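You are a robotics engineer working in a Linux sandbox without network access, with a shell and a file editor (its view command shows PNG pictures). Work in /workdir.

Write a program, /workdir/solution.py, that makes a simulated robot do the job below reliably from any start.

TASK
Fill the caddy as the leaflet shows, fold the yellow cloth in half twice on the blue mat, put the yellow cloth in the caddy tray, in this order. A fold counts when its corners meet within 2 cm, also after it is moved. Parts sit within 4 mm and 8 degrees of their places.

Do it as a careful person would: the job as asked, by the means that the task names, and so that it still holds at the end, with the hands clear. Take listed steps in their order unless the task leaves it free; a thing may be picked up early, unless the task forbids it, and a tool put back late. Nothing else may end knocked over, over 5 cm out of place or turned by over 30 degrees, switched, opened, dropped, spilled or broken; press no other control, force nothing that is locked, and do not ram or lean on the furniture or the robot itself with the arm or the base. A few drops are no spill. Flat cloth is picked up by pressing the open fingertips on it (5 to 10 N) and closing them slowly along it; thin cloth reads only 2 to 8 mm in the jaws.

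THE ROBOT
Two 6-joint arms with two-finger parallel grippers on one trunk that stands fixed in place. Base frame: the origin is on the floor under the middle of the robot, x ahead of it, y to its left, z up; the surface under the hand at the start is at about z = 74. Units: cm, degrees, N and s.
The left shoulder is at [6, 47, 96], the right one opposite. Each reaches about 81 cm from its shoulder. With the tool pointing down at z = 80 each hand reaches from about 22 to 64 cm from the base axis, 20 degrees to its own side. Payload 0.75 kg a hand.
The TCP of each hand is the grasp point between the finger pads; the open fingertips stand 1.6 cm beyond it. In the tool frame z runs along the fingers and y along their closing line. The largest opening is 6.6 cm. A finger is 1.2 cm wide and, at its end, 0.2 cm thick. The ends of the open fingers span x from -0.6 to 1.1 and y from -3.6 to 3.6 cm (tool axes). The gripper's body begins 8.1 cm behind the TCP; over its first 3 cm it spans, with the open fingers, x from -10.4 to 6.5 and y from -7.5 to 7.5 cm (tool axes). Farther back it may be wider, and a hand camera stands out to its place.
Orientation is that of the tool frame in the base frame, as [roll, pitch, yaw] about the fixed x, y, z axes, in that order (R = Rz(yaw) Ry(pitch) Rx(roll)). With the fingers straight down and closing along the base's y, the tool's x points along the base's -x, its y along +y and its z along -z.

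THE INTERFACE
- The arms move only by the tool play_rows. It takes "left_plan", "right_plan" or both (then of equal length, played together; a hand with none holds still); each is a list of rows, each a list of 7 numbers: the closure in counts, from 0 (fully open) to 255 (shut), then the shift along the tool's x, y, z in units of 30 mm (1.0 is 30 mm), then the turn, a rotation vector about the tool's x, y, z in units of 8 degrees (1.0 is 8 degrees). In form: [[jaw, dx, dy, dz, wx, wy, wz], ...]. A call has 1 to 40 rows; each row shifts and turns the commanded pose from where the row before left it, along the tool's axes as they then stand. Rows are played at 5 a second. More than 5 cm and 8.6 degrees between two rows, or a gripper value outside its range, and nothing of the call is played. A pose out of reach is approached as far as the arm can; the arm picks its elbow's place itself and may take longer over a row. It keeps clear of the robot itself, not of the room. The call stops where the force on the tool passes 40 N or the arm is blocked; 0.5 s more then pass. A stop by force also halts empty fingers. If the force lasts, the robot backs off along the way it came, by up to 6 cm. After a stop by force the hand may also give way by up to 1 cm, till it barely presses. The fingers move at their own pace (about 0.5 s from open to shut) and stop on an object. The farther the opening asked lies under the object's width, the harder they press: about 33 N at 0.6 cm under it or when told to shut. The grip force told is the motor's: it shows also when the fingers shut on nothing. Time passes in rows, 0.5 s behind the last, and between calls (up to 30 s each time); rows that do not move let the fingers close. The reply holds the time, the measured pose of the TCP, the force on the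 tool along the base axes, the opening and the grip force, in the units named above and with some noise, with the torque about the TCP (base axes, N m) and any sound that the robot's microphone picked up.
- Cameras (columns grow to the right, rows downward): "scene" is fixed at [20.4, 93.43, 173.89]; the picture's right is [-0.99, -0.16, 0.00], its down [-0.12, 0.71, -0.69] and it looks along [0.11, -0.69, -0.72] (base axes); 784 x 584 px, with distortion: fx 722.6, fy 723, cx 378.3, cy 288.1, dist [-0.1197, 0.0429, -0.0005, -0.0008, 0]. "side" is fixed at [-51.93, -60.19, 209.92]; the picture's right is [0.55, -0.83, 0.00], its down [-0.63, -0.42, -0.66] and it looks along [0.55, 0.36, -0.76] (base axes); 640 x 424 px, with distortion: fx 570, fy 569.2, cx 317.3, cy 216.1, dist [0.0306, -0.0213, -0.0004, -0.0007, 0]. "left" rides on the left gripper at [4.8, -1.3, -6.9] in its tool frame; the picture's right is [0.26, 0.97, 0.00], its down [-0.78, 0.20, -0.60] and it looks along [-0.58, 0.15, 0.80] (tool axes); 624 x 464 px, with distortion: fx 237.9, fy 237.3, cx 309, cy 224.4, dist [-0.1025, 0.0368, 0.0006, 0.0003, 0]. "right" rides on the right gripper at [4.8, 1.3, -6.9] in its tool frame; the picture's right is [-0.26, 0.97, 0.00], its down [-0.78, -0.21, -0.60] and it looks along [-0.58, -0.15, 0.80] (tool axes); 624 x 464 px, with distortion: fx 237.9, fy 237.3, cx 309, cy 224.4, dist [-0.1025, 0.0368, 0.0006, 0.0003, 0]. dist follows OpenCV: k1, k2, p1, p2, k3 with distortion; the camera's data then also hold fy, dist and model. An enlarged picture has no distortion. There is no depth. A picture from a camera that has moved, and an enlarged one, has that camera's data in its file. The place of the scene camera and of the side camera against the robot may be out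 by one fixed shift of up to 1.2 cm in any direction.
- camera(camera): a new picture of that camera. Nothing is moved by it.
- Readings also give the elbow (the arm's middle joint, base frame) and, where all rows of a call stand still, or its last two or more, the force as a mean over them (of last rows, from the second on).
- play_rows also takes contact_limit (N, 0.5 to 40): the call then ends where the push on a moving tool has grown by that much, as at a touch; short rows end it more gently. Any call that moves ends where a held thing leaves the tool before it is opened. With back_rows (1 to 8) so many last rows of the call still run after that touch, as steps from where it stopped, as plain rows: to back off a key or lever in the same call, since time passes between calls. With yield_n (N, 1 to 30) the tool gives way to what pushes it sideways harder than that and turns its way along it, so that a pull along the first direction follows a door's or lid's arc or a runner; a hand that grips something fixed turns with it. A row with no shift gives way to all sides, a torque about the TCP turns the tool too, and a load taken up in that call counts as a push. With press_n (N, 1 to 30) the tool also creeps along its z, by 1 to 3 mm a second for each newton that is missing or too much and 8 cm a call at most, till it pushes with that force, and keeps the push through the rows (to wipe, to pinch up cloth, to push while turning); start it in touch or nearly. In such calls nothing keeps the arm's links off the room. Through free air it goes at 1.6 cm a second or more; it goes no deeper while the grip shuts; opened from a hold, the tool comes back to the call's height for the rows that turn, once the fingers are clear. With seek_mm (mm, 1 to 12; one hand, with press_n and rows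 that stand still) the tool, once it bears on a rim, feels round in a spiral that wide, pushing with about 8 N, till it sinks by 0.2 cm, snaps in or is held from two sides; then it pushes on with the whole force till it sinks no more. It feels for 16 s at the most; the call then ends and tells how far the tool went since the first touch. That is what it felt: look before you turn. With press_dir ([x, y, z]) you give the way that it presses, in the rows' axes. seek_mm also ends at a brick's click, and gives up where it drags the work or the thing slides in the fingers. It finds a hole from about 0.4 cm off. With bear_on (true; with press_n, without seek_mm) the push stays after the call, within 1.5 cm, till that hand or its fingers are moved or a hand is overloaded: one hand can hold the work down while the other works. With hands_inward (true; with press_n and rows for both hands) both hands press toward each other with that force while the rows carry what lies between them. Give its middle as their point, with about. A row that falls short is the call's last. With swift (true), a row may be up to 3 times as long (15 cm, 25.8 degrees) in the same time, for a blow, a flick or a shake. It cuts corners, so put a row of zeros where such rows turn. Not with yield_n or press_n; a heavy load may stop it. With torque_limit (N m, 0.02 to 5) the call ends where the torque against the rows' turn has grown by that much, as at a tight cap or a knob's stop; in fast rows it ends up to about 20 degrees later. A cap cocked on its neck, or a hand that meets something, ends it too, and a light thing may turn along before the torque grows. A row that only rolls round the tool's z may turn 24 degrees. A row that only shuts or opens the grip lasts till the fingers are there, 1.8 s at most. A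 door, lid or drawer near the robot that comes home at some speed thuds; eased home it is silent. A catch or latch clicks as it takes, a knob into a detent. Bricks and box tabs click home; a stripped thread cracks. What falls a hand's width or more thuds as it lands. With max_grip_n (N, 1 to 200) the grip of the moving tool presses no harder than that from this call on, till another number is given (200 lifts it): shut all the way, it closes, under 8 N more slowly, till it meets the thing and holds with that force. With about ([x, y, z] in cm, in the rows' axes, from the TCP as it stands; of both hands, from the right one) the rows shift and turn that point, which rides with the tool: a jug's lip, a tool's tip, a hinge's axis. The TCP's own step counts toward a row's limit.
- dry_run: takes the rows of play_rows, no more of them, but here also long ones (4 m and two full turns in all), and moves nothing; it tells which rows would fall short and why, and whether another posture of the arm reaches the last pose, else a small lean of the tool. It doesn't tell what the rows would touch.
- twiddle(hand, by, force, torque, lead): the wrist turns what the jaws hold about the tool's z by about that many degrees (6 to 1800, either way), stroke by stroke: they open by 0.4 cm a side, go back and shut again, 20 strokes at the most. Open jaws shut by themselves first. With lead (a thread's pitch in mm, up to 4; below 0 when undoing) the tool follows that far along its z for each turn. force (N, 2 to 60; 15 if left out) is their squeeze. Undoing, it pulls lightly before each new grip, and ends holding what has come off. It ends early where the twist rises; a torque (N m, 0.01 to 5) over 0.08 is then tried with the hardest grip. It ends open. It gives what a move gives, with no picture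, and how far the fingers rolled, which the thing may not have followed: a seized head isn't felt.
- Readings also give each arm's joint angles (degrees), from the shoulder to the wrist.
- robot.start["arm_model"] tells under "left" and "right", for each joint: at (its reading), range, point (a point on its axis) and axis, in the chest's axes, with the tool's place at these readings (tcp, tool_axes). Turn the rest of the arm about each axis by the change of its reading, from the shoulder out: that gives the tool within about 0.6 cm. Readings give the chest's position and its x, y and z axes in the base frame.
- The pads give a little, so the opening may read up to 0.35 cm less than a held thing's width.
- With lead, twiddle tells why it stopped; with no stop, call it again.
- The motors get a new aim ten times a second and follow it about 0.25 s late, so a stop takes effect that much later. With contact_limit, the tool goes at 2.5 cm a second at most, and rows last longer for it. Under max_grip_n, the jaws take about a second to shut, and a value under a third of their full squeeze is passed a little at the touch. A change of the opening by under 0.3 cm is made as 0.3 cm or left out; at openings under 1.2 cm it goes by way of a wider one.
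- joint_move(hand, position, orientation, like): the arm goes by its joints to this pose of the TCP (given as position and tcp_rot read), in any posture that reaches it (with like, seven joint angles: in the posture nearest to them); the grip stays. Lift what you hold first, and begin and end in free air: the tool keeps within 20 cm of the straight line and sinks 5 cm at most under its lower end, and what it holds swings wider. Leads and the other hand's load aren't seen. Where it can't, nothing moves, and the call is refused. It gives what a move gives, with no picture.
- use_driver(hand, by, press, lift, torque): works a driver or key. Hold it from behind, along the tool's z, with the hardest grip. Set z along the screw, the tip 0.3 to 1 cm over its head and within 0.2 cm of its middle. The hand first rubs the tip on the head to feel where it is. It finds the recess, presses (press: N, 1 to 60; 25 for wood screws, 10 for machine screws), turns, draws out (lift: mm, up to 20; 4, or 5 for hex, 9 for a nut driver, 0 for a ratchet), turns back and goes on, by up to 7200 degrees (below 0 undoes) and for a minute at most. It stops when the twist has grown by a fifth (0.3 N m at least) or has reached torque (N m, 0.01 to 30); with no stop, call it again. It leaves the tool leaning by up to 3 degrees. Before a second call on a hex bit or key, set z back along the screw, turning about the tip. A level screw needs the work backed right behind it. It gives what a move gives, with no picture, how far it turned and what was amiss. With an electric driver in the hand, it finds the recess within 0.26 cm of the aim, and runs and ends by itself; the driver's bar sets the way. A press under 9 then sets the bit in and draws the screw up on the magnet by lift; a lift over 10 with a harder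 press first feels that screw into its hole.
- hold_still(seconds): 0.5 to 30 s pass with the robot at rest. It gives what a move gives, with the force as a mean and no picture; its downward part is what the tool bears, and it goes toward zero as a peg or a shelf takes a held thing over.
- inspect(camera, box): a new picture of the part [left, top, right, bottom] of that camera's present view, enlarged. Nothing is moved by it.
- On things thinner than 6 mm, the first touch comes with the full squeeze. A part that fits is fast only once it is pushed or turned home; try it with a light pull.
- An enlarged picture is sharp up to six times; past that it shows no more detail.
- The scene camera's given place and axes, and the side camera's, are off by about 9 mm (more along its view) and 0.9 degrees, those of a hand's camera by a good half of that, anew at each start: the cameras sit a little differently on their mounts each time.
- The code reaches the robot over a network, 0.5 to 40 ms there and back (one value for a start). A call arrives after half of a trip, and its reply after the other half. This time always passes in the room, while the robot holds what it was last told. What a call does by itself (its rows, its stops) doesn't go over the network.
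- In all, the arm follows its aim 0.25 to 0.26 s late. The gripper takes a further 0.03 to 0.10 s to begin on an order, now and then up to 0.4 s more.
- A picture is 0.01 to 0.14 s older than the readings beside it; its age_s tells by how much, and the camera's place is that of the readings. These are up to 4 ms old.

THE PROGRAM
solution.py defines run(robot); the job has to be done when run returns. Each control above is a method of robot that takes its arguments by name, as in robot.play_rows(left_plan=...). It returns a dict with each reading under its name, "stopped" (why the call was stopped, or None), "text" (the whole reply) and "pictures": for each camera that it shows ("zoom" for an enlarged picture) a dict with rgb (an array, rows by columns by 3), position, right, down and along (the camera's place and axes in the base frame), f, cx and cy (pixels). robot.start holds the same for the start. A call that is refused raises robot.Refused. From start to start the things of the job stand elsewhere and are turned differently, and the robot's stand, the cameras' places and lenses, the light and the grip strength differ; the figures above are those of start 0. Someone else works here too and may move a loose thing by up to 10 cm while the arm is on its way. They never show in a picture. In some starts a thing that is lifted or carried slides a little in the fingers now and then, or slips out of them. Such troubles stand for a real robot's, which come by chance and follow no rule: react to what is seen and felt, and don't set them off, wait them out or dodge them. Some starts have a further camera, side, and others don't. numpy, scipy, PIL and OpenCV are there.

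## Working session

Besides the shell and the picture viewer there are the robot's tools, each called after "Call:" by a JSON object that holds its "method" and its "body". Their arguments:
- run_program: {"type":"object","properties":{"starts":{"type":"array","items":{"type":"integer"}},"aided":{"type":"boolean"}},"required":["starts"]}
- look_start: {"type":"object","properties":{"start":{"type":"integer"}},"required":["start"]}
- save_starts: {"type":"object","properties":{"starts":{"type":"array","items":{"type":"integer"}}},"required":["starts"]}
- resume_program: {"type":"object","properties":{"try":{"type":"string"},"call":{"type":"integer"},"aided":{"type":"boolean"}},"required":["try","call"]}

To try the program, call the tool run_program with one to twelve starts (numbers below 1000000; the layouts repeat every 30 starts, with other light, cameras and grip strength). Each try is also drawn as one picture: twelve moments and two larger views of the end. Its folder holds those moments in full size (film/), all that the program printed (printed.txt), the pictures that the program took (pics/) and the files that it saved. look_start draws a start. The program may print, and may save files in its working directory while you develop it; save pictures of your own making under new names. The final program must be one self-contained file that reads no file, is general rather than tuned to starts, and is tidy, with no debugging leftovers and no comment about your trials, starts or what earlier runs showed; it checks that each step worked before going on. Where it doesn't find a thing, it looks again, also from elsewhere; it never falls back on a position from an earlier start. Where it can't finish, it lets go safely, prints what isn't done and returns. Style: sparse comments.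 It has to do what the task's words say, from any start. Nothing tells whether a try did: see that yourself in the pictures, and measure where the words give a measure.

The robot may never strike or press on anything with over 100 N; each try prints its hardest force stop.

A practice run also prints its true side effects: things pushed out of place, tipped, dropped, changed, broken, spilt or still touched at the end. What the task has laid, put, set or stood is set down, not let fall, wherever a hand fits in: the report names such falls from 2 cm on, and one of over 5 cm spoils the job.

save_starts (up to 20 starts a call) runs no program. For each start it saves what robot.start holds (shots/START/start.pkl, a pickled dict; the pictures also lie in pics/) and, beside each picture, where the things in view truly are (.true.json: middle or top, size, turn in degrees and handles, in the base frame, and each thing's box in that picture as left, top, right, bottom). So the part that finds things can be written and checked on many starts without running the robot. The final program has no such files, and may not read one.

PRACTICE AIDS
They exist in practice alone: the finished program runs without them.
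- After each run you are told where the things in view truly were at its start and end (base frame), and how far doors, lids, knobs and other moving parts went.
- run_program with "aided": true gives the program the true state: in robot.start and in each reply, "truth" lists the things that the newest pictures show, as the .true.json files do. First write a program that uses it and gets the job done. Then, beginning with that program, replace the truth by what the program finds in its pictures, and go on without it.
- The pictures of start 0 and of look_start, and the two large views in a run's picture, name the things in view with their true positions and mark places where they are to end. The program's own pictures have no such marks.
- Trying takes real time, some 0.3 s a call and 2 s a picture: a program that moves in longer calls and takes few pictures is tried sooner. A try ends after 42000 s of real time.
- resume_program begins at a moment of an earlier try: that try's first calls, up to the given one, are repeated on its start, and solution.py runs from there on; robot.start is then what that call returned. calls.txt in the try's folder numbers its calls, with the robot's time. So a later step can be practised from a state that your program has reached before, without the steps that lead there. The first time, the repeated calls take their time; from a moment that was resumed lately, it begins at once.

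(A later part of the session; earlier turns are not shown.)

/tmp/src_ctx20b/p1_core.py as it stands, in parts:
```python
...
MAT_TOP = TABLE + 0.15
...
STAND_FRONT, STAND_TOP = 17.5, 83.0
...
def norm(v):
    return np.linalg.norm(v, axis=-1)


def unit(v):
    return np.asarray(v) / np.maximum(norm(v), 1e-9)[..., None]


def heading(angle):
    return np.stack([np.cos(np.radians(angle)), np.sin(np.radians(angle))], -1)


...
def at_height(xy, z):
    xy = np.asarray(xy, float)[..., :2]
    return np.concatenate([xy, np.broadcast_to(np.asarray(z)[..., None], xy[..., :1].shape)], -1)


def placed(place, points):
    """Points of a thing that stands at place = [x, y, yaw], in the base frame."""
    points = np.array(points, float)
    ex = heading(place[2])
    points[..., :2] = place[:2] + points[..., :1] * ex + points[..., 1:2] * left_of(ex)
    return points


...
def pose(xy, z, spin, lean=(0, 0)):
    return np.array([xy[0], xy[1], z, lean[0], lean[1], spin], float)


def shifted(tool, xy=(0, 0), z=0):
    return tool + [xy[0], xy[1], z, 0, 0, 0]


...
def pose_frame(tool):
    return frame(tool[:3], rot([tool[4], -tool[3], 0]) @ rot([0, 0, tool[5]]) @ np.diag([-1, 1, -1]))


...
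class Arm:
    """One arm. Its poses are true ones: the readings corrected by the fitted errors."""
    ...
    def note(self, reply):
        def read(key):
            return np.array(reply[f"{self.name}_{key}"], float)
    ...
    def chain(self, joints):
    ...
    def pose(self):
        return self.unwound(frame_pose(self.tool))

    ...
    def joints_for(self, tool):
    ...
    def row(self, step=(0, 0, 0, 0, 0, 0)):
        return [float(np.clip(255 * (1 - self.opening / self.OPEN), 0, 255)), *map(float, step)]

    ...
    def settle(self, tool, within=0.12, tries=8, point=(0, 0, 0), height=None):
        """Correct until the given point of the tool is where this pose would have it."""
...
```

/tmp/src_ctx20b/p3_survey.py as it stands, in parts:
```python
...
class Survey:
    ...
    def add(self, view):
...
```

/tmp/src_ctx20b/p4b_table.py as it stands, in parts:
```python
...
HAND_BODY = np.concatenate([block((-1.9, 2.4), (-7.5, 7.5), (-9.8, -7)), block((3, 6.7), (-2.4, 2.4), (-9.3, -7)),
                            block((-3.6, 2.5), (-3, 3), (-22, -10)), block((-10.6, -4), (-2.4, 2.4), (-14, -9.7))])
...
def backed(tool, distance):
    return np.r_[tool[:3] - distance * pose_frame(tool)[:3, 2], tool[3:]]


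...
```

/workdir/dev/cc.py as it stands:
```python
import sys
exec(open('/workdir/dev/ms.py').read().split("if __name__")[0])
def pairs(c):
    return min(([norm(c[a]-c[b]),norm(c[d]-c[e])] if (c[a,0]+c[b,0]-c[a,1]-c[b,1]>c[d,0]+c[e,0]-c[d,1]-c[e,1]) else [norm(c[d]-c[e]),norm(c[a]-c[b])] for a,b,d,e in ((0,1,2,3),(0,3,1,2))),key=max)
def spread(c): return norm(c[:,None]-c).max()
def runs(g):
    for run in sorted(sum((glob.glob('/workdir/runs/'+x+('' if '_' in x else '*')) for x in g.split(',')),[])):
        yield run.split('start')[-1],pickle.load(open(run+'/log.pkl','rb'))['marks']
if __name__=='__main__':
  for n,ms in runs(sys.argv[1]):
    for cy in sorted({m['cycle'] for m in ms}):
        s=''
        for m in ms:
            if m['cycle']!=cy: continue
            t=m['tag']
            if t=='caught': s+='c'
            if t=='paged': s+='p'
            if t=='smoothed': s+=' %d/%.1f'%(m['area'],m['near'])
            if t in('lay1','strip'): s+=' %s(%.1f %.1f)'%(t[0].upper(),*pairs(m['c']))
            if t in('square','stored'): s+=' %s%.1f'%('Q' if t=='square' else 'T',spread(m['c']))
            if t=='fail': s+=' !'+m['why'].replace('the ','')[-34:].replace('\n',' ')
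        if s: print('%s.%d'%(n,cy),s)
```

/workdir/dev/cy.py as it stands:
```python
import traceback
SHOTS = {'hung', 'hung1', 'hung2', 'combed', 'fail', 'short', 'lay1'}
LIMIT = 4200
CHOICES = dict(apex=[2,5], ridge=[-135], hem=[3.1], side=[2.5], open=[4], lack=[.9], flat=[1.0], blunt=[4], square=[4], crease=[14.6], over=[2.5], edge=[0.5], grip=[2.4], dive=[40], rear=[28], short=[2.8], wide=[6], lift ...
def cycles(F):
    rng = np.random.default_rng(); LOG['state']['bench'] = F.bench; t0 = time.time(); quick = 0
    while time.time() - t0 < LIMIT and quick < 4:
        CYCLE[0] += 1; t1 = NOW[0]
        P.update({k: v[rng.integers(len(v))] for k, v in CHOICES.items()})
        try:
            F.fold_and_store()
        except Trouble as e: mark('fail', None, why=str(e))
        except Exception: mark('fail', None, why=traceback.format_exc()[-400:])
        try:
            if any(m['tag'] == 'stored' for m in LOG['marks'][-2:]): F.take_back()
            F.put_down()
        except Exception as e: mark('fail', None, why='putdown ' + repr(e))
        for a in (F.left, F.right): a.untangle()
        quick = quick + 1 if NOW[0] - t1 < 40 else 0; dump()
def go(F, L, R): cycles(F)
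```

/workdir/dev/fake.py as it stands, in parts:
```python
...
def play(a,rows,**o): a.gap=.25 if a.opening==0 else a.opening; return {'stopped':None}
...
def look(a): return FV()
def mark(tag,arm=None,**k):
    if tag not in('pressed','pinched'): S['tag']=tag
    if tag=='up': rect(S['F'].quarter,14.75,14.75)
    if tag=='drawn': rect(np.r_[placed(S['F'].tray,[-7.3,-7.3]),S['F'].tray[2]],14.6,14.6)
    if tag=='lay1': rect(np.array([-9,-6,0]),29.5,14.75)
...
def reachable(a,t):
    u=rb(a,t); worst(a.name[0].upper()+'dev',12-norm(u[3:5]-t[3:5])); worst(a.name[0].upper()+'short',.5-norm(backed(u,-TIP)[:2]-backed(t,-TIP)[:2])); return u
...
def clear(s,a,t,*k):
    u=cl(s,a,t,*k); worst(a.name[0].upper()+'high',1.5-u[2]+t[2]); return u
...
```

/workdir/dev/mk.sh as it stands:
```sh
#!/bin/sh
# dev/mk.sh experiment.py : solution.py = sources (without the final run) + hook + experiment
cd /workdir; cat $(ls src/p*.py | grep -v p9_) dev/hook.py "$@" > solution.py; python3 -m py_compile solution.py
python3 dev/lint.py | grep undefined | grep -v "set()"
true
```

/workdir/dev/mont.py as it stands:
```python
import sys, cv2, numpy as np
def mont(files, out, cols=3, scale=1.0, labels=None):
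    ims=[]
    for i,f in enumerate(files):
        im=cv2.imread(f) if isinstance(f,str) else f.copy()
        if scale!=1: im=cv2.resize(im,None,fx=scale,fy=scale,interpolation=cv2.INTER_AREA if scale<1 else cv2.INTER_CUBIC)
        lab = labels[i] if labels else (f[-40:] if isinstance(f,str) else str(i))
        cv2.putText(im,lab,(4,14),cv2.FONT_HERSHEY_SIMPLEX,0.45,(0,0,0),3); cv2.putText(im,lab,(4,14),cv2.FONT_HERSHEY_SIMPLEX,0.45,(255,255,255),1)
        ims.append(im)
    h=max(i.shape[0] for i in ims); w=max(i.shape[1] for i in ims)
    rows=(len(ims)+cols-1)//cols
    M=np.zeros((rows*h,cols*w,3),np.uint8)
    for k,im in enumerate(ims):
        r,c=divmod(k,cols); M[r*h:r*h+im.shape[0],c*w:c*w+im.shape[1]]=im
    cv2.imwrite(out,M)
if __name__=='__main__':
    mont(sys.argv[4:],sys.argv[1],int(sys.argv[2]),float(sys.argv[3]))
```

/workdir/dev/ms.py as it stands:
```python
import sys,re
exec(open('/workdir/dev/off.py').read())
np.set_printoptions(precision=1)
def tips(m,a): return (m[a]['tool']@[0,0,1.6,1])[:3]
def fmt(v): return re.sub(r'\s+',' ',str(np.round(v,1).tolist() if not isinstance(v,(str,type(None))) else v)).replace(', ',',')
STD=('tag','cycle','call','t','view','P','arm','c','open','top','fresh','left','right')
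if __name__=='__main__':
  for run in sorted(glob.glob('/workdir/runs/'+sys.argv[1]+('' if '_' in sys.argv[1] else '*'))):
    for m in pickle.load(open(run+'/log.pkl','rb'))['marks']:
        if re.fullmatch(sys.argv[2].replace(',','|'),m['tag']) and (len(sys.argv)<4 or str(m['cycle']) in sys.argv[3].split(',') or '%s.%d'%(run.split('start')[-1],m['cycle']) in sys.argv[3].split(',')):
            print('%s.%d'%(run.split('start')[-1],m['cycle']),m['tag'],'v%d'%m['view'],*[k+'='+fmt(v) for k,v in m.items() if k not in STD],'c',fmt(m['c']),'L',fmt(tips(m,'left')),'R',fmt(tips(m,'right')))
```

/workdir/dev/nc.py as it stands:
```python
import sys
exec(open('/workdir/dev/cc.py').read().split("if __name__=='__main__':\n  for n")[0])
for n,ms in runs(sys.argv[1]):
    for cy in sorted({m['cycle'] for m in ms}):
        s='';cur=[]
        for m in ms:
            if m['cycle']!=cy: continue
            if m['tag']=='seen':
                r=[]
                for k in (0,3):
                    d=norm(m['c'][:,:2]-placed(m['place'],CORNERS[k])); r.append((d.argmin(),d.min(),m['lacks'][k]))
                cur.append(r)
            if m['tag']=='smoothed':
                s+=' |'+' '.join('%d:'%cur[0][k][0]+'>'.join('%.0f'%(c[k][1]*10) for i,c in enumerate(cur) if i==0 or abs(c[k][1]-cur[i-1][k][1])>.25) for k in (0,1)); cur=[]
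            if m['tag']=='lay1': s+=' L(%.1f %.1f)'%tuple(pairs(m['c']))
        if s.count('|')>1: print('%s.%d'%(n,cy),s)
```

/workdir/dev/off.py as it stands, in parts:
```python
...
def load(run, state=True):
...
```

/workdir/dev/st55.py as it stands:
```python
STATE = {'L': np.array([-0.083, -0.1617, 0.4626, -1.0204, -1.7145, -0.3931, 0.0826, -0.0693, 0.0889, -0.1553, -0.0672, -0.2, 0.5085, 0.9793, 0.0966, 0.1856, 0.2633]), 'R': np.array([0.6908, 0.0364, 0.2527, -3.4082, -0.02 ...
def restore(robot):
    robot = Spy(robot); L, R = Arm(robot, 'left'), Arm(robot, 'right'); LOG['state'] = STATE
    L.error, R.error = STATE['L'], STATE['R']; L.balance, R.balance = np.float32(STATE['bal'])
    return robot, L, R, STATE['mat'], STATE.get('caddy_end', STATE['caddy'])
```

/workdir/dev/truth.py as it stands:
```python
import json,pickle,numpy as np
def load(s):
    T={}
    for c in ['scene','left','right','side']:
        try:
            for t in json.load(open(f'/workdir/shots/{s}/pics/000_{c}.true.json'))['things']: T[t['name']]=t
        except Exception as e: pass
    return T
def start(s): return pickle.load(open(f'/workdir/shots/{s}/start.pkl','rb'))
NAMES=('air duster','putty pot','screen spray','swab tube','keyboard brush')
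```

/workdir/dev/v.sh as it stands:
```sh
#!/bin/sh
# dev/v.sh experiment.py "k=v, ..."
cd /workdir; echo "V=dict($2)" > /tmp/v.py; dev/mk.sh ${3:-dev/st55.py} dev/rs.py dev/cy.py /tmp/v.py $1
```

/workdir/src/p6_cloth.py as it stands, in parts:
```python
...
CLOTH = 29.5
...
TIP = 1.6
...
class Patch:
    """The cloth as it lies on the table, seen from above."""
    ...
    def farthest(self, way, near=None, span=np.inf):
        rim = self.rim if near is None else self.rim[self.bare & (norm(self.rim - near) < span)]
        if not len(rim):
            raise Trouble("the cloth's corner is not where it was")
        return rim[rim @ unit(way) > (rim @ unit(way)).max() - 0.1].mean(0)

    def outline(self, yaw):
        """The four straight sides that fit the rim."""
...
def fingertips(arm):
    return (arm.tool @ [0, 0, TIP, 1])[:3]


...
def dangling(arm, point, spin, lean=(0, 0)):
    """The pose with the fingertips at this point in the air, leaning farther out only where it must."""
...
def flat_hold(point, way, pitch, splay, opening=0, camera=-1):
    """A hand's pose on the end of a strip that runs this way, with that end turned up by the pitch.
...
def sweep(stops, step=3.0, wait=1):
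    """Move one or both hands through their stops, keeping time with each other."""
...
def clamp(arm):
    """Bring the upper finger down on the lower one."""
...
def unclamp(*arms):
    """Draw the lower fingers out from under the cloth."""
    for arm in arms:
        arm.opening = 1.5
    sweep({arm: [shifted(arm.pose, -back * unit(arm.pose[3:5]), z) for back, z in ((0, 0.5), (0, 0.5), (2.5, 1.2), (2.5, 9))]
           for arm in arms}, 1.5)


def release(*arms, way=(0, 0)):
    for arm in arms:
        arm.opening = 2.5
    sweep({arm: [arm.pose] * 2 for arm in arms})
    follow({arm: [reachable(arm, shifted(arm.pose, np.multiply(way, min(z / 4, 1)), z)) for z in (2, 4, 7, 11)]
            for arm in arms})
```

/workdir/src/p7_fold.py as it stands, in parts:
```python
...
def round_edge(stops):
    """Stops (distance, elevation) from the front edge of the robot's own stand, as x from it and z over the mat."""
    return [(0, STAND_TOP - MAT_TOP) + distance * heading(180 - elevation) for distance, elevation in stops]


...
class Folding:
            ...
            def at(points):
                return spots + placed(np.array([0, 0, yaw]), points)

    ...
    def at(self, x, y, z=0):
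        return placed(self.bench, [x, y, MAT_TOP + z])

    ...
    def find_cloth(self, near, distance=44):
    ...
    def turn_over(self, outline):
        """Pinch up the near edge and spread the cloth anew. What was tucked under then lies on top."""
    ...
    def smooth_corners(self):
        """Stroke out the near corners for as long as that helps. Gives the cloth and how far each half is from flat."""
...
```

```bash
cd /workdir && cp -r src /tmp/src_ctx21 && python3 dev/cc.py 125; python3 dev/nc.py 125
```

```text
72.1 cccp !a move was stopped
72.2 ccp 38/1654.3 !cloth does not lie flat
72.3 ccp !a move was stopped
72.4 ccp 81/4.1 83/0.8 77/5.0 !a hand does not get hold of cloth
72.5 ccp 57/4.8 67/5.6 79/1.4 80/2.2 80/0.7 82/2.0 !cloth does not lie flat
72.6 ccccc !cloth does not hang open
72.7 ccp 79/3.0 76/2.5 63/10.1 76/1.9 70/9.2 73/1.6 !right hand does not reach cloth
74.1 ccccp 76/4.8 59/3.7 77/0.7 85/1.3 81/0.7 L(4.9 1.2) S(4.8 1.0) !a move was stopped
74.2  !left hand does not reach cloth
74.3  !left hand does not reach cloth
74.4  !left hand does not reach cloth
74.5  !left hand does not reach cloth
79.1 cccp 86/0.9 87/0.6 L(0.3 1.1) S(0.3 1.0) Q2.4 Q2.4 T2.8
79.2 cccp !left hand does not hold cloth
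79.3 cccp 90/0.7 87/0.6 L(2.4 1.1) S(2.7 1.3) Q8.4 Q8.4 T3.5 !cloth does not lie folded in tray
79.4 cccp 36/13.8 !cloth does not lie flat
79.5 ccp 68/2.2 78/3.6 80/0.6 82/3.3 78/1.9 81/3.4 !cloth does not lie flat
80.1 ccp !left hand does not hold cloth
80.2 ccp 57/8.1 !left hand does not hold cloth
80.3 cccp 33/11.9 !cloth does not lie flat
80.4 ccp !left hand does not hold cloth
80.5 ccccc !cloth does not hang open
80.6 ccp 69/5.1 !a move was stopped
80.7 ccp 71/3.0 79/1.1 81/5.1 83/0.8 85/2.0 85/0.7 !cloth does not lie flat
80.8 cccp 50/1264.1 !cloth does not lie flat
81.1 ccp 55/4.5 80/0.9 84/0.8 L(2.0 3.9) S(1.7 4.4) !a move was stopped
81.2  !a move was stopped
81.3  !a hand does not get hold of cloth
81.4  !left hand does not reach cloth
81.5  !a hand does not get hold of cloth
81.6  !a hand does not get hold of cloth
81.7  !left hand does not reach cloth
81.8  !a move was stopped
81.9  !a hand does not get hold of cloth
81.10  !left hand does not reach cloth
81.11  !a hand does not get hold of cloth
81.12  !a hand does not get hold of cloth
81.13  !left hand does not reach cloth
81.14  !a hand does not get hold of cloth
81.15  !a hand does not get hold of cloth
81.16  !left hand does not reach cloth
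81.17  !left hand does not reach cloth
81.18  !a hand does not get hold of cloth
81.19  !a hand does not get hold of cloth
81.20  !left hand does not reach cloth
81.21  !a move was stopped
81.22  !a hand does not get hold of cloth
81.23  !left hand does not reach cloth
81.24  !a hand does not get hold of cloth
81.25  !a hand does not get hold of cloth
81.26  !left hand does not reach cloth
81.27  !a hand does not get hold of cloth
81.28  !a hand does not get hold of cloth
81.29  !left hand does not reach cloth
81.30  !a hand does not get hold of cloth
81.31  !a hand does not get hold of cloth
81.32  !left hand does not reach cloth
81.33  !a hand does not get hold of cloth
81.34  !a hand does not get hold of cloth
81.35  !left hand does not reach cloth
81.36  !a hand does not get hold of cloth
83.1 ccp 85/2.9 71/4.2 87/0.7 87/0.5 L(0.4 1.1) S(0.6 0.5) Q3.7 Q3.8 T3.2 !cloth does not lie folded in tray
83.2 ccp 80/0.7 82/1.2 87/0.6 L(0.6 0.6) S(1.4 0.3) Q1.4 Q1.4 T1.6
83.3 ccp 64/7.7 !a move was stopped
83.4 ccp 74/2.7 82/1.2 84/1.9 87/0.8 86/1.9 87/0.7 !cloth does not lie flat
83.5 ccp 44/19.0 !cloth does not lie flat
88.1 ccp 73/7.2 58/6.7 !right hand does not reach cloth
88.2 cccc !no corner trails behind
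88.3 ccccc !cloth does not hang open
88.4 ccccc !cloth does not hang open
88.5 ccccc !no corner trails behind
88.6 ccp 69/4.3 !right hand does not reach cloth
88.7 cc !no corner trails behind
88.8 cccp 56/12.5 !cloth does not lie flat
88.9 cc !no corner trails behind
88.10 cc !no corner trails behind
89.1 ccp 74/6.3 64/6.4 76/1.1 79/1.2 !right hand does not hold cloth
89.2 ccp 82/4.6 73/0.9 77/0.6 L(6.0 13.1) S(6.1 16.2) !a move was stopped
89.3  !a move was stopped
89.4  !left hand does not reach cloth
89.5  !left hand does not reach cloth
89.6  !left hand does not reach cloth
91.1 cccp 85/4.9 83/0.7 85/2.2 87/0.5 85/1.4 88/0.4 L(0.3 0.6) S(0.3 0.2) Q1.4 Q1.4 T1.9
91.2 ccp 62/4.2 77/0.8 83/0.6 L(0.5 0.6) S(1.4 0.6) Q1.6 Q1.6 T1.9
91.3 ccp 91/1.9 81/0.8 82/0.6 !a move was stopped
91.4 ccp 65/7.3 !cloth does not lie flat
94.1 ccp 59/9.2 !cloth does not lie flat
94.2 ccp 46/16.0 !cloth does not lie flat
94.3 ccp 45/19.6 !cloth does not lie flat
94.4 ccp 56/11.3 !cloth does not lie flat
94.5 ccp !left hand does not hold cloth
94.6 ccccp !left hand does not hold cloth
94.7 c !cloth's lowest corner was not seen
94.8 cccc !cloth's lowest corner was not seen
94.9 ccp 62/3.5 77/4.8 71/2.2 73/3.6 80/0.6 76/3.5 !cloth does not lie flat
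96.1 ccccp 72/8.0 !right hand does not reach cloth
96.2 ccp 59/7.7 !cloth does not lie flat
96.3 ccp 67/6.9 58/10.2 !cloth does not lie flat
96.4 ccp 34/23.4 !cloth does not lie flat
96.5 cccp 77/9.0 81/1.5 83/2.9 75/0.6 63/5.6 64/5.5 !cloth does not lie flat
96.6 cccp 68/6.8 !right hand does not reach cloth
96.7 cccp 84/6.5 81/0.7 84/5.3 82/0.7 83/5.3 82/0.5 !cloth does not lie flat
98.1 ccp 70/6.9 64/4.6 69/3.9 59/13.8 !right hand does not reach cloth
98.2 ccp 61/6.0 !right hand does not reach cloth
98.3 ccp 73/7.0 !right hand does not reach cloth
98.4 cccp 38/23.3 !cloth does not lie flat
98.5 ccp 54/11.4 !cloth does not lie flat
98.6 ccccc !no corner trails behind
98.7 ccp 68/7.3 58/12.3 57/5.8 66/2.2 78/1.1 63/2.1 !cloth does not lie flat
72.4  |1:66 2:8 |0:6 3:8 |1:79 2:13
72.5  |3:37 2:46 |0:31 1:67 |3:5 2:8 |0:4 1:27>24 |3:4 2:10 |0:7 1:16>20
72.7  |1:30 0:30 |2:9 3:16 |1:114 0:29 |2:4 3:6 |1:110 0:20 |2:24>14 3:12
74.1  |0:102 3:51 |1:42 2:18 |0:4 3:8 |1:8 2:2 |0:5 3:5 L(4.9 1.2)
79.1  |3:11 2:12>9 |0:9 1:6 L(0.3 1.1)
79.3  |0:11 1:3 |3:9 2:5 L(2.4 1.1)
79.5  |1:42>13 0:6>3 |2:6 3:60 |1:10 0:4 |2:6 3:55>59 |1:6 0:36 |2:4 3:55>60
80.7  |1:23>14 2:2 |0:7 3:13>10 |1:58 2:18 |0:3 3:8 |1:17 2:5 |0:3 3:6
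81.1  |1:46 0:19 |2:6 3:7 |1:12 0:2 L(2.0 3.9)
83.1  |3:13>15 2:30>55 |0:4 1:39 |3:6 2:3 |0:6 1:5 L(0.4 1.1)
83.2  |2:10 3:3 |1:11 0:4 |2:4 3:4 L(0.6 0.6)
83.4  |1:41 2:7 |0:5 3:6 |1:27 2:6 |0:2 3:4 |1:24>27 2:5 |0:2 3:3
88.1  |0:26 3:130 |1:54 2:79
89.1  |3:72 2:80 |0:6 1:69 |3:7 2:5 |0:2 1:4>7
89.2  |1:51 2:58 |0:4 3:4 |1:7 2:2 L(6.0 13.1)
91.1  |1:56 0:9 |2:1 3:5 |1:28>18 0:3 |2:2 3:1 |1:13>9 0:2 |2:2 3:2 L(0.3 0.6)
91.2  |0:6 1:27 |3:5 2:11>6 |0:1 1:1 L(0.5 0.6)
91.3  |0:7 3:19 |1:4 2:2 |0:3 3:5
94.9  |2:9 1:9 |3:77 0:16 |2:17 1:7 |3:39 0:9 |2:5 1:5 |3:38 0:11
96.3  |2:67 3:107 |1:138 0:3
96.5  |1:106 0:7 |2:8 3:8 |1:34 0:7 |2:31 3:28 |1:66 0:9 |2:56 3:51
96.7  |1:79 0:8 |2:3 3:2 |1:68 0:6 |2:5 3:3 |1:81 0:4 |2:4 3:4
98.1  |0:100 3:58 |1:7 2:35 |0:68 3:13 |1:158 2:41
98.7  |0:98 1:73 |3:24 2:2 |0:64 1:40 |3:22 2:2 |0:9 1:9 |3:7 2:47
```

```bash
cd /workdir && cat dev/fh.py dev/hg.py; python3 dev/fh.py 125
```

```text
import sys
exec(open('/workdir/dev/cc.py').read().split("if __name__=='__main__':\n  for n")[0])
rows=[]
for n,ms in runs(sys.argv[1]):
    h=None;p=None
    for m in ms:
        if m['tag']=='pinched': q=m
        if m['tag']=='paged': p=q;h=None
        if m['tag']=='hung' and p is not None and h is None: h=m
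        if m['tag']=='seen' and h is not None and p is not None:
            L,R=tips(h,'left'),tips(h,'right'); dl,dr=norm(h['c']-L),norm(h['c']-R)
            rows.append((m['area'],'%s.%d a%d R%d:%.0f L%d:%.0f,%.0f s%.0f ap%g o%.1f'%(n,m['cycle'],m['area'],dr.argmin(),dr.min(),dl.argmin(),*np.sort(dl)[:2],norm(L-R),m['P']['apex'],p['opening'])))
            p=h=None
for i,r in enumerate(sorted(rows)): print(r[1],end='\n' if i%2 else ' | ')
import sys
exec(open('/workdir/dev/cc.py').read().split("if __name__=='__main__':\n  for n")[0])
rows=[]
for n,ms in runs(sys.argv[1]):
    h=None;prev=None;cy=None
    for m in ms:
        if m['cycle']!=cy: cy=m['cycle']; prev=None
        if m['tag']=='hung': h=m
        if m['tag']=='smoothed': prev=m['near']
        if m['tag']=='seen' and h is not None:
            if prev is not None and prev<1.5:
                L,R=tips(h,'left'),tips(h,'right'); pl=np.r_[R[:2],bearing(L-R)-90]; c=np.c_[local(pl,h['c']),h['c'][:,2]]
                lo=np.argsort(c[:,2])[:2]; s=lo[lo%2==1]; t=lo[lo%2==0]
                if len(s)==1:
                    s,t=s[0],t[0]; e=norm(placed(m['place'],CORNERS[[0,3]])-m['c'][s,:2])
                    rows.append((e.min(),'%s.%d %d%s e%.1f dx%.1f w%.1f dz%.1f span%.1f'%(n,cy,s,'RL'[e.argmin()],e.min(),c[s,0]-c[t,0],abs(c[s,1]-c[t,1]),c[s,2]-c[t,2],norm(L-R))))
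            h=None
for i,r in enumerate(sorted(rows)): print(r[1],end='\n' if i%2 else ' | ')
80.3 a33 R1:2 L0:5,7 s21 ap5 o3.1 | 96.4 a34 R2:1 L1:7,8 s20 ap5 o3.4
79.4 a36 R2:2 L1:3,7 s20 ap5 o3.1 | 72.2 a38 R2:2 L1:6,6 s20 ap5 o3.1
98.4 a38 R0:3 L3:7,7 s19 ap5 o3.1 | 83.5 a44 R0:3 L1:5,6 s19 ap5 o3.1
94.3 a45 R2:3 L1:2,3 s20 ap2 o2.8 | 94.2 a46 R2:3 L1:4,5 s18 ap5 o3.8
80.8 a50 R0:4 L1:1,4 s22 ap2 o3.1 | 98.5 a54 R0:3 L3:8,20 s20 ap5 o3.4
81.1 a55 R2:3 L3:5,22 s20 ap5 o3.1 | 88.8 a56 R0:3 L1:3,22 s20 ap2 o2.8
94.4 a56 R2:3 L3:5,22 s19 ap5 o3.1 | 80.2 a57 R0:3 L1:7,20 s18 ap5 o3.1
72.5 a57 R0:2 L1:7,20 s19 ap5 o3.1 | 96.2 a59 R0:2 L3:3,21 s20 ap2 o2.8
94.1 a59 R2:5 L3:4,24 s19 ap2 o3.1 | 98.2 a61 R0:3 L1:7,22 s20 ap5 o3.1
94.9 a62 R3:2 L0:3,24 s23 ap2 o2.8 | 91.2 a62 R3:2 L2:4,23 s21 ap2 o3.1
83.3 a64 R3:2 L2:7,20 s18 ap5 o2.8 | 91.4 a65 R0:2 L3:4,24 s22 ap2 o3.1
96.3 a67 R1:2 L0:4,22 s21 ap5 o2.8 | 79.5 a68 R2:2 L3:7,21 s19 ap5 o2.8
98.7 a68 R3:5 L2:3,21 s19 ap2 o2.8 | 96.6 a68 R2:3 L3:6,22 s19 ap5 o2.8
80.6 a69 R3:2 L2:5,21 s20 ap2 o2.8 | 88.6 a69 R2:2 L3:1,21 s19 ap2 o2.8
98.1 a70 R1:4 L2:3,23 s21 ap2 o3.4 | 80.7 a72 R0:4 L3:7,20 s20 ap5 o2.8
96.1 a72 R0:3 L3:5,22 s19 ap5 o3.1 | 98.3 a73 R0:2 L1:3,24 s23 ap2 o2.8
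88.1 a73 R1:2 L2:5,20 s20 ap5 o2.8 | 83.4 a74 R0:2 L3:4,22 s20 ap5 o2.8
89.1 a74 R0:2 L1:5,23 s21 ap5 o2.8 | 74.1 a76 R1:3 L2:3,22 s20 ap2 o3.1
96.5 a77 R2:2 L3:3,23 s21 ap2 o3.1 | 72.7 a79 R2:4 L3:5,20 s21 ap2 o2.8
83.2 a80 R1:1 L0:4,24 s22 ap2 o2.8 | 72.4 a81 R0:2 L3:5,22 s20 ap5 o2.8
89.2 a82 R0:2 L3:3,24 s22 ap2 o2.8 | 83.1 a84 R0:1 L1:1,25 s24 ap2 o2.8
96.7 a84 R2:3 L3:4,22 s21 ap2 o3.1 | 91.1 a85 R2:4 L3:3,22 s22 ap2 o2.8
79.1 a86 R0:2 L1:3,24 s22 ap2 o2.8 | 79.3 a90 R3:3 L2:4,23 s22 ap2 o2.8
91.3 a91 R1:2 L2:3,24 s22 ap2 o2.8 | 
```

```bash
cd /workdir && cat dev/off.py | head -30; cat > dev/go.py <<'E'
exec(open('/workdir/dev/off.py').read())
P.update(dive=40,rear=28)
np.set_printoptions(precision=1,linewidth=200,suppress=True)
class Rb: pass
E=[];seen=set()
for run in sorted(glob.glob('/workdir/runs/*')):
    n=run.split('start')[-1]
    if int(run.split('/')[-1][:3])<50 or n in seen: continue
    try: D=pickle.load(open(run+'/log.pkl','rb')); st=D['state']; st['L']
    except Exception: continue
    seen.add(n); r=Rb(); r.start=D['start']
    for nm,k in (('left','L'),('right','R')):
        a=Arm(r,nm); a.error=st[k]; row=[]
        for splay in (-15,0,20,35,55):
            t=flat_hold([19,12*a.side,83],0,190,-splay*a.side,6.6,a.side)
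            low=np.array([0,-3.3*np.sign(pose_frame(t)[2,1]),1.6,1])
            row.append((pose_frame(t)@low-a.chain(a.joints_for(t))@low)[[0,2]])
        E.append(row)
E=np.array(E); print(E.shape)
for q in (5,25,50,75,90,95,100): print(q,np.percentile(E[...,0],q,0),np.percentile(E[...,0].min(1),q).round(1),np.percentile(E[...,1],q,0))
E
grep -n "^P\b\|P = " dev/off.py; python3 dev/go.py
```

```text
import sys, glob, pickle, os
sys.path.insert(0,'/workdir/dev')
exec(''.join(open(f).read() for f in sorted(glob.glob('/workdir/src/p*.py'))))
from mont import mont
import truth as TR
np.set_printoptions(precision=2,suppress=True,linewidth=200)
class Rb: pass
def load(run, state=True):
    run = sorted(glob.glob('/workdir/runs/'+run))[-1]
    D=pickle.load(open(run+'/log.pkl','rb')); rb=Rb(); rb.start=D['start']
    arms={n:Arm(rb,n) for n in ('left','right')}
    if state and 'state' in D: arms['left'].error=D['state']['L']; arms['right'].error=D['state']['R']
    if state and 'bal' in D.get('state',{}): arms['left'].balance,arms['right'].balance=D['state']['bal']
    fs=[f for f in sorted(glob.glob(run+'/pics/*.png'),key=lambda f:int(f.split('/')[-1].split('_')[0])) if '/000_' not in f][-len(D['views']):]
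    def view(i):
        l=D['views'][i]; a=arms[l['cam']]; a.note(l['reply'])
        v=View(a,dict(l['pic'],rgb=cv2.imread(fs[i])[...,::-1].copy())); v.call=l['call']; v.truth={t['name']:t for t in l['reply'].get('truth') or []}; v.tool=a.tool; v.log=l; v.file=fs[i]
        return v
    D.update(arms=arms,view=view,n=len(D['views']),files=fs,run=run)
    return D
def bgr(v): return cv2.imread(v.file)
def dots(im,px,col=(0,0,255),r=1,k=1):
    for p in np.reshape(px,(-1,2)):
        if np.abs(p).max()<5000: cv2.circle(im,(int((p[0]*k+(k-1)/2)*16),int((p[1]*k+(k-1)/2)*16)),int(r*16),col,-1,cv2.LINE_AA,4)
def top(D,i,centre,half=22,cell=.07,z=74.35):
    l=D['views'][i]; sp=grid((0,0),half,cell); sp=np.stack([centre[0]-sp[...,1],centre[1]-sp[...,0]],-1)
    if l['cam'] in D['arms']: v=D['view'](i); cam=v.frame
    else: v=View(D['arms']['left'],dict(l['pic'],rgb=cv2.imread(D['files'][i]))); cam=v.reading
    im=np.uint8(sample(cv2.imread(D['files'][i]),v.project(at_height(sp,z),cam)))
    for t in l['reply'].get('truth') or []:Traceback (most recent call last):
  File "/workdir/dev/go.py", line 2, in <module>
    P.update(dive=40,rear=28)
    ^
NameError: name 'P' is not defined. Did you mean: 'UP'?
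```

```bash
cd /workdir && sed -i 's/^P.update(dive=40,rear=28)/P=dict(dive=40,rear=28)/' dev/go.py && python3 dev/go.py
```

```text
(96, 5, 2)
5 [-0.5 -0.6 -1.  -1.3 -1.6] -1.6 [-1.  -1.  -1.1 -1.  -0.9]
25 [-0.1 -0.2 -0.5 -0.6 -0.8] -0.8 [-0.6 -0.7 -0.7 -0.6 -0.6]
50 [-0.  -0.  -0.1 -0.   0. ] -0.2 [-0.1 -0.1 -0.2 -0.2 -0.1]
75 [0.2 0.3 0.5 0.7 0.9] 0.1 [0.2 0.3 0.3 0.3 0.2]
90 [0.2 0.4 0.6 0.9 1.2] 0.2 [0.7 0.8 0.8 0.8 0.7]
95 [0.4 0.5 0.8 1.1 1.4] 0.3 [1.1 1.1 1.1 1.1 1. ]
100 [0.6 0.9 1.3 1.6 2. ] 0.6 [1.6 1.6 1.6 1.6 1.6]
```

View /workdir/start0/pics/000_scene.png

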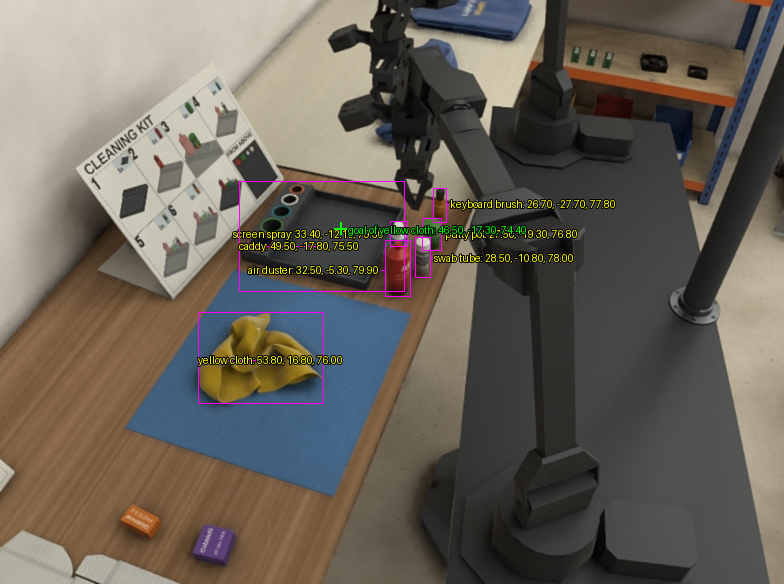

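```bash
cd /workdir
cat > dev/sl.py <<'E'
Hold = namedtuple("Hold", "span splays cameras", defaults=((20, -20), (-1, 1)))
def off_stand(arm, point, tool, room):
    tip = np.linalg.inv(pose_frame(tool)) @ [*point, 1]
    x, z = (arm.chain(arm.joints_for(tool)) @ tip)[[0, 2]] - [STAND_FRONT, STAND_TOP]
    if point[2] < STAND_TOP:
        return shifted(tool, (max(room - x, 0), 0))
    return shifted(tool, z=max(np.sqrt(room ** 2 - np.clip(x, 0, room) ** 2) - z, 0) * (x < room))
class Folding2(Folding):
    def convey(self, hold, place, stops, step=4.5):
        paths = {self.right: [], self.left: []}
        for (x, z, pitch), place in zip(stops, np.broadcast_to(place, (len(stops), 3))):
            point = placed(place, [x, 0, MAT_TOP + z])
            for (arm, path), splay, camera in zip(paths.items(), hold.splays, hold.cameras):
                path.append(self.clear(arm, reachable(arm, flat_hold(point, place[2], pitch, splay, 0, camera)), 0.5))
                point = backed(shifted(path[-1], hold.span * heading(place[2] + 90)), -TIP)[:3]
        sweep(paths, step)
    def at_stand(self, hold, stops, yaw=0, step=4.5):
        place = np.r_[[STAND_FRONT, 2] - hold.span / 2 * heading(yaw + 90), yaw]
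        self.convey(hold, place, [(*stop, 90) for stop in round_edge(stops)], step)
    def span(self):
        return norm(fingertips(self.left) - fingertips(self.right))
    def stretch(self):
        left = self.left
        self.at_stand(Hold(self.span() - 1), [(33, 106)])
        before = self.span()
        way = unit(fingertips(left) - fingertips(self.right)) @ left.tool[:3, :3]
        self.right.note(left.play([left.row()] * 20, press_n=P['pull'], press_dir=way.tolist()))
        mark('stretched', None, before=before, span=self.span(), f=[left.force[1], self.right.force[1]])
        return Hold(self.span() - 0.5)
    def comb(self, hold):
        self.at_stand(hold, [(31, 104), (21.5, 101), (21, 75), (21, 50), (22, 36), (28, 32)], step=3)
        patch = Patch([look(self.right), look(self.left)], (STAND_FRONT - 8, 2), STAND_TOP + 0.3, ["dark"])
        tips = np.array([patch.farthest(heading(turn)) for turn in (-25, 25)])
        mark('tail', None, tips=tips.ravel())
        return tips
    def land(self, hold, hangs):
        hang, yaw = np.mean(hangs), np.degrees(np.arctan2(hangs[1] - hangs[0], CLOTH))
        self.at_stand(hold, [(33, 60), (31, 90), (31, 104), (hang - 6.5, 103), (hang - 7, 75), (hang - 7, 50), (hang - 6.5, 25), (hang - P['out'], 4)], yaw, 3)
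        release(self.left, self.right)
    def take_corners(self):
        left, right = self.left, self.right
        self.at_stand(Hold(30, (0, 0)), [(20, 90)])
        paths = {}
        for arm in (right, left):
            end = Patch([look(arm)], (STAND_FRONT - 8, 2), STAND_TOP, ["dark"]).points
            end = end[end[:, 0] > STAND_FRONT + 0.8]
            y = np.percentile(end[:, 1], 50 + 49.7 * arm.side)
            mark('end', None, y=y, x=end[np.abs(end[:, 1] - y) < 4, 0].max())
            arm.opening, paths[arm] = arm.OPEN, []
            for x, z, low in ((7, 8, 0.5), (6, -4, 1), (0.7, -4, 1), (1.1, -2, 1), (1.6, -0.3, 0.8), (1.6, 0.6, 0), (P['edge'], 0.6, 0)):
                point = [STAND_FRONT + x, y - P['grip'] * arm.side, STAND_TOP + z]
                tool = flat_hold(point, 0, 180 + 18 * low, -20 * arm.side, arm.OPEN, arm.side)
                paths[arm].append(self.clear(arm, off_stand(arm, point, tool, 1.0), 0.4, HAND_BODY))
        sweep({arm: path[:1] for arm, path in paths.items()}, wait=0)
        sweep({arm: path[1:3] for arm, path in paths.items()}, 2)
        sweep({arm: path[3:] for arm, path in paths.items()}, 0.8)
        for arm in paths:
            arm.settle(paths[arm][-1], 0.25, 2, height=0.4)
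            mark('before', arm)
            clamp(arm)
            mark('shut', arm, gap=10 * arm.gap)
        hold = Hold(self.span())
        self.convey(hold, np.r_[fingertips(right)[:2], 0], [(2, 12, 170), (8, 19, 145), (14, 28, 125), (16, 36, 100)], 3)
E
cat > dev/xb.py <<'E'
SHOTS |= {'stretched','landed','tail'}
def go(F, L, R):
    P.update({k:v[0] for k,v in CHOICES.items()}); P.update(V); F.__class__=Folding2
    F.spread=lambda hang: sweep({arm: [dangling(arm, at_height(fingertips(arm), 91), arm.pose[5])] for arm in (L, R)}, 4, wait=0)
    F.turn_over(F.find_cloth(F.at(13,14)[:2]).outline(F.yaw))
    for hang in (25,27.3):
        hold=F.stretch(); F.comb(hold); F.land(hold,[hang,hang]); mark('landed'); F.take_corners()
    hold=F.stretch(); F.comb(hold)
    F.at_stand(hold,[(33,60),(31,95)])
    F.convey(hold,np.r_[F.at(0,2.4)[:2],F.yaw],[(32,31,90),(32,27.5,88),(28.5,26,85),(23,24,80),(13,15,65),(5,5,45),(2,1.3,32)],3)
    unclamp(L,R); F.smooth_corners()
E
cat dev/fake.py | head -60; dev/v.sh "dev/sl.py dev/xb.py" "pull=2,out=3.3"
```

```text
# kinematic dry run of the folding on all layouts
exec(open('/workdir/dev/rc.py').read().split("if __name__")[0])
TRUTH={}
V=len(sys.argv)==2
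S=dict(poly=None,tag='',log={},F=None,place=[])
def put(a,t): a.joints=a.joints_for(t); a.reading=a.chain(a.joints)
def worst(k,v):
    d=S['log'].setdefault(S['tag'],{}); d[k]=min(d.get(k,99),v)
def follow(paths,wait=0,**o):
    F=S['F']; ends=[norm(np.subtract(*[backed(paths[a][-1] if k and a in paths else a.pose,-TIP)[:3] for a in (F.left,F.right)])) for k in (0,1)]
    for i in range(len(next(iter(paths.values())))):
        for a,p in paths.items():
            t=p[i]; j=a.joints_for(t); n=a.name[0].upper()
            worst(n+'far',60.7-a.stretch(t)); worst(n+'near',a.stretch(t)-20); worst(n+'lim',min(173-abs(j[3]),173-abs(j[5]),124-j[4])); worst(n+'up',69-j[1]); V and j[1]>70 and print(S['tag'],n,t.round(),j[1].round()); worst(n+'jump',60-np.abs(j-a.joints).max())
            worst(n+'room',F.table.room(a,t,hand_points(a.opening))+.8); put(a,t)
        if F.left.opening==0==F.right.opening: worst('span',max(ends)+.5-norm(fingertips(F.left)-fingertips(F.right)))
        if norm(F.left.pose[:3]-F.right.pose[:3])<35 and (i%2==0): worst('hands',KDTree(hand_cloud(F.left,F.left.pose)).query(hand_cloud(F.right,F.right.pose)[120:])[0].min()-1)
def play(a,rows,**o): a.gap=.25 if a.opening==0 else a.opening; return {'stopped':None}
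Arm.play=play
def press(plans,force):
    for a in plans: play(a,[])
class FV:
    def project(s,p): return (p[...,:2]+[0,60])*5
    def mask(s,n):
        m=cv2.fillPoly(np.zeros((700,500),np.uint8),[np.int32(s.project(S['poly']))],1)>0
        return m if n=='yellow' else ~m
def look(a): return FV()
def mark(tag,arm=None,**k):
    if tag not in('pressed','pinched'): S['tag']=tag
    if tag=='up': rect(S['F'].quarter,14.75,14.75)
    if tag=='drawn': rect(np.r_[placed(S['F'].tray,[-7.3,-7.3]),S['F'].tray[2]],14.6,14.6)
    if tag=='lay1': rect(np.array([-9,-6,0]),29.5,14.75)
def rect(p,x,y): S['poly']=placed(p,[(0,0),(x,0),(x,y),(0,y)])
rb=reachable
def reachable(a,t):
    u=rb(a,t); worst(a.name[0].upper()+'dev',12-norm(u[3:5]-t[3:5])); worst(a.name[0].upper()+'short',.5-norm(backed(u,-TIP)[:2]-backed(t,-TIP)[:2])); return u
cl=Folding.clear
def clear(s,a,t,*k):
    u=cl(s,a,t,*k); worst(a.name[0].upper()+'high',1.5-u[2]+t[2]); return u
Folding.clear=clear
sl=Folding.slide
def slide(s,a,q,g):
    S['tag']='slide'; sl(s,a,q,g); rect(np.r_[placed(g,[-7.37,-7.37]),g[2]],14.75,14.75); S['place'].append('>%d,%d,%d(%d,%d)'%(*g,*local(s.table.caddy,g)))
Folding.slide=slide
cp=Folding.choose_place
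def choose_place(s,size,*a):
    p=cp(s,size,*a); size[0]>20 and rect(p,*size); S['place'].append('%d,%d,%d/%.0f'%(*p,outside(s.table.mat,MAT_SIZE,placed(p,[(0,0),(size[0],0),size,(0,size[1])])).max())); return p
Folding.choose_place=choose_place
exec([l for l in open('/workdir/dev/cy.py') if l.startswith('CHOICES')][0]); P.update({k:v[0] for k,v in CHOICES.items()}); import os; exec('P.update(%s)'%os.environ.get('PV','')); P.update(even=9,blunt=99,square=99)
if __name__=='__main__':
  for n in map(int,sys.argv[1:]) if len(sys.argv)>1 else range(30):
    S.update(log={},place=[],tag='flip',err=np.zeros(3)); F,L,R=layout(n); S['F']=F; why=''
    try:
        p=F.find_cloth(F.at(11,14)[:2]); S['log']={}; F.turn_over(p.outline(F.yaw)); p=F.find_cloth(F.at(11,14)[:2]); S['tag']='f1'
        F.store(F.second_fold(F.take_end(F.overhang(*F.first_fold(p)))))
    except Trouble as e: why='!%s %s'%(S['tag'],e) if S['tag']!='stored' else ''
    print(n,*S['place'],*['%s:%s%.1f'%(t,k,v) for t,d in S['log'].items() for k,v in d.items() if v<0],why,flush=True)
```

Call:
{"method": "resume_program", "body": {"try": "107_start55", "call": 359, "aided": true}}

```text
start 55: the program ran to its end; ended at 701 s after 84 calls; force stops 0; side effects: none; picture: runs/126_start55/film.png
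truly, at the start (base frame, cm): air duster middle [30.6, -3.7, 79.9], turned -101.0 degrees; putty pot middle [28.4, -20.5, 76.8], turned 137.0 degrees; screen spray middle [32.1, -10.4, 79.3], turned 51.0 degrees; swab tube middle [29.6, 2.0, 78.0], turned 95.0 degrees; keyboard brush middle [26.2, -9.1, 77.8], turned -59.0 degrees; yellow cloth middle [55.0, 25.1, 76.1], its own corners [[43.8, 27.1, 75.4], [48.0, 23.1, 74.3], [58.9, 15.5, 74.3], [61.8, 37.7, 74.4]], 30% lying open; blue mat top [50.3, 23.5, 74.2], turned -98.0 degrees; caddy tray top [47.4, -11.4, 74.4], turned -98.0 degrees; caddy middle [50.3, -11.8, 75.5], turned -98.0 degrees
truly, at the end (base frame, cm): air duster middle [61.0, -6.7, 80.3], turned -157.0 degrees; putty pot middle [60.1, -11.9, 77.2], turned 99.0 degrees; screen spray middle [59.3, -16.6, 79.7], turned 106.0 degrees; swab tube middle [58.4, -20.9, 78.4], turned 101.0 degrees; keyboard brush middle [57.7, -24.6, 78.2], turned -49.0 degrees; yellow cloth middle [48.9, 20.7, 74.3], its own corners [[35.6, 36.5, 74.9], [33.3, 7.9, 75.3], [62.2, 4.5, 74.3], [64.8, 34.1, 74.4]], 100% lying open; blue mat top [50.3, 23.5, 74.2], turned -98.0 degrees; caddy tray top [46.3, -12.6, 74.4], turned -101.0 degrees; caddy middle [49.3, -13.2, 75.5], turned -101.0 degrees; fan carton middle [49.6, 57.4, 75.2], turned -91.0 degrees; paste carton middle [61.5, 56.2, 75.1], turned -14.0 degrees
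truly, parts that move: white spares box right front ear turns from 90 (shut) to 0 (open) degrees: -0 at the start, -0 to -0 on the way, -0 at the end; white spares box right side turns from 90 (shut) to 0 (open) degrees: 0 at the start, 0 to 0 on the way, 0 at the end; white spares box right back ear turns from 90 (shut) to 0 (open) degrees: 0 at the start, 0 to 0 on the way, 0 at the end; white spares box right lid wing turns from 90 (shut) to 0 (open) degrees: 0 at the start, 0 to 0 on the way, 0 at the end; white spares box inner wall turns from 90 (shut) to 0 (open) degrees: 0 at the start, 0 to 0 on the way, 0 at the end; white spares box wall top turns from 90 (shut) to 0 (open) degrees: -0 at the start, -0 to -0 on the way, -0 at the end; white spares box front wall turns from 90 (shut) to 0 (open) degrees: -0 at the start, -0 to -0 on the way, -0 at the end; white spares box back wall turns from 90 (shut) to 0 (open) degrees: -0 at the start, -0 to -0 on the way, -0 at the end
t 701.3 929
```

```bash
cd /workdir && python3 dev/ms.py 126 stretched,tail,landed,end,shut,seen,short; python3 dev/tg.py 126 tail,landed,shut,seen 4 full
```

```text
55.0 stretched v5 before=23.5 span=24.6 f=[-10.4,1.3] c [[24.6,16.8,112.4],[24.9,-11.7,115.0],[27.6,-13.4,90.0],[26.8,15.9,88.7]] L [26.4,14.7,114.0] R [26.5,-9.8,115.4]
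55.0 tail v8 tips=[-2.1,18.2,-2.1,46.8] c [[-7.8,16.4,96.1],[-7.7,-12.4,97.2],[10.9,-12.8,83.4],[10.5,16.7,83.4]] L [-6.0,14.4,97.5] R [-5.9,-10.5,97.6]
55.0 landed v9 c [[-8.3,16.4,83.8],[-7.5,-12.2,84.2],[19.2,-12.8,80.8],[18.8,16.8,80.9]] L [-4.2,14.1,97.9] R [-4.4,-9.9,97.5]
55.0 end v10 y=-13.2 x=19.4 c [[-8.3,16.4,83.8],[-7.5,-12.2,84.2],[19.2,-12.8,80.8],[18.8,16.8,80.9]] L [17.5,16.8,102.6] R [17.2,-13.3,102.8]
55.0 end v11 y=16.4 x=18.8 c [[-8.3,16.4,83.8],[-7.5,-12.2,84.2],[19.2,-12.8,80.8],[18.8,16.8,80.9]] L [17.5,16.8,102.6] R [17.2,-13.3,102.8]
55.0 shut v13 gap=1.6 c [[-8.3,16.4,83.8],[-7.5,-12.2,84.2],[19.9,-12.0,86.2],[19.1,16.3,85.7]] L [16.6,13.6,86.9] R [17.5,-10.8,84.6]
55.0 shut v15 gap=1.9 c [[-8.3,16.4,83.8],[-7.5,-12.2,84.2],[19.9,-12.0,86.2],[19.3,15.6,86.1]] L [17.8,13.9,84.9] R [17.5,-10.8,84.6]
55.0 stretched v16 before=23.7 span=25.4 f=[-9.0,4.6] c [[27.0,17.3,87.2],[26.8,-12.0,88.5],[27.1,-11.0,117.8],[26.5,17.0,117.0]] L [26.8,15.3,115.0] R [27.0,-10.0,114.8]
55.0 tail v19 tips=[-2.6,18.6,2.8,46.9] c [[13.8,15.7,83.4],[12.4,-13.8,83.4],[-6.4,-11.8,100.7],[-6.5,15.9,99.3]] L [-6.1,14.4,97.2] R [-6.5,-10.6,97.5]
55.0 landed v20 c [[19.2,16.1,82.0],[18.2,-13.6,82.6],[-10.7,-12.6,83.4],[-9.9,16.8,83.7]] L [-6.3,14.5,98.1] R [-6.4,-10.4,97.9]
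55.0 end v21 y=-13.2 x=19.1 c [[19.2,16.1,82.0],[18.2,-13.6,82.6],[-10.7,-12.6,83.4],[-9.9,16.8,83.7]] L [17.2,17.0,102.4] R [17.3,-12.9,102.3]
55.0 end v22 y=15.8 x=19.7 c [[19.2,16.1,82.0],[18.2,-13.6,82.6],[-10.7,-12.6,83.4],[-9.9,16.8,83.7]] L [17.2,17.0,102.4] R [17.3,-12.9,102.3]
55.0 shut v24 gap=1.9 c [[19.3,16.0,84.9],[17.9,-13.1,85.2],[-10.7,-12.6,83.4],[-9.9,16.8,83.7]] L [16.5,12.9,86.7] R [17.5,-10.7,84.8]
55.0 shut v26 gap=1.9 c [[18.9,15.5,85.8],[17.9,-13.1,85.2],[-10.7,-12.6,83.4],[-9.9,16.8,83.7]] L [17.7,13.3,84.8] R [17.5,-10.7,84.8]
55.0 stretched v27 before=23.1 span=24.8 f=[-8.1,0.3] c [[26.4,17.7,116.4],[26.8,-11.7,115.2],[26.0,-10.9,85.6],[26.2,18.7,86.6]] L [26.6,15.4,114.7] R [26.5,-9.4,114.9]
55.0 tail v30 tips=[-2.2,18.4,-3.2,46.8] c [[-6.1,16.3,98.9],[-5.6,-12.7,97.7],[14.7,-11.7,83.4],[13.3,17.8,83.5]] L [-5.9,14.3,97.1] R [-6.0,-10.1,97.2]
55.0 seen v33 lacks=[0.7,0.4,0.5,0.4] off=[0.2,0.8,0.6] place=[33.0,7.0,-5.7] area=98.3 c [[35.6,36.5,74.9],[33.3,7.9,75.3],[62.2,4.5,74.3],[64.8,34.1,74.4]] L [51.7,31.3,109.0] R [32.0,-27.7,95.7]
10
```

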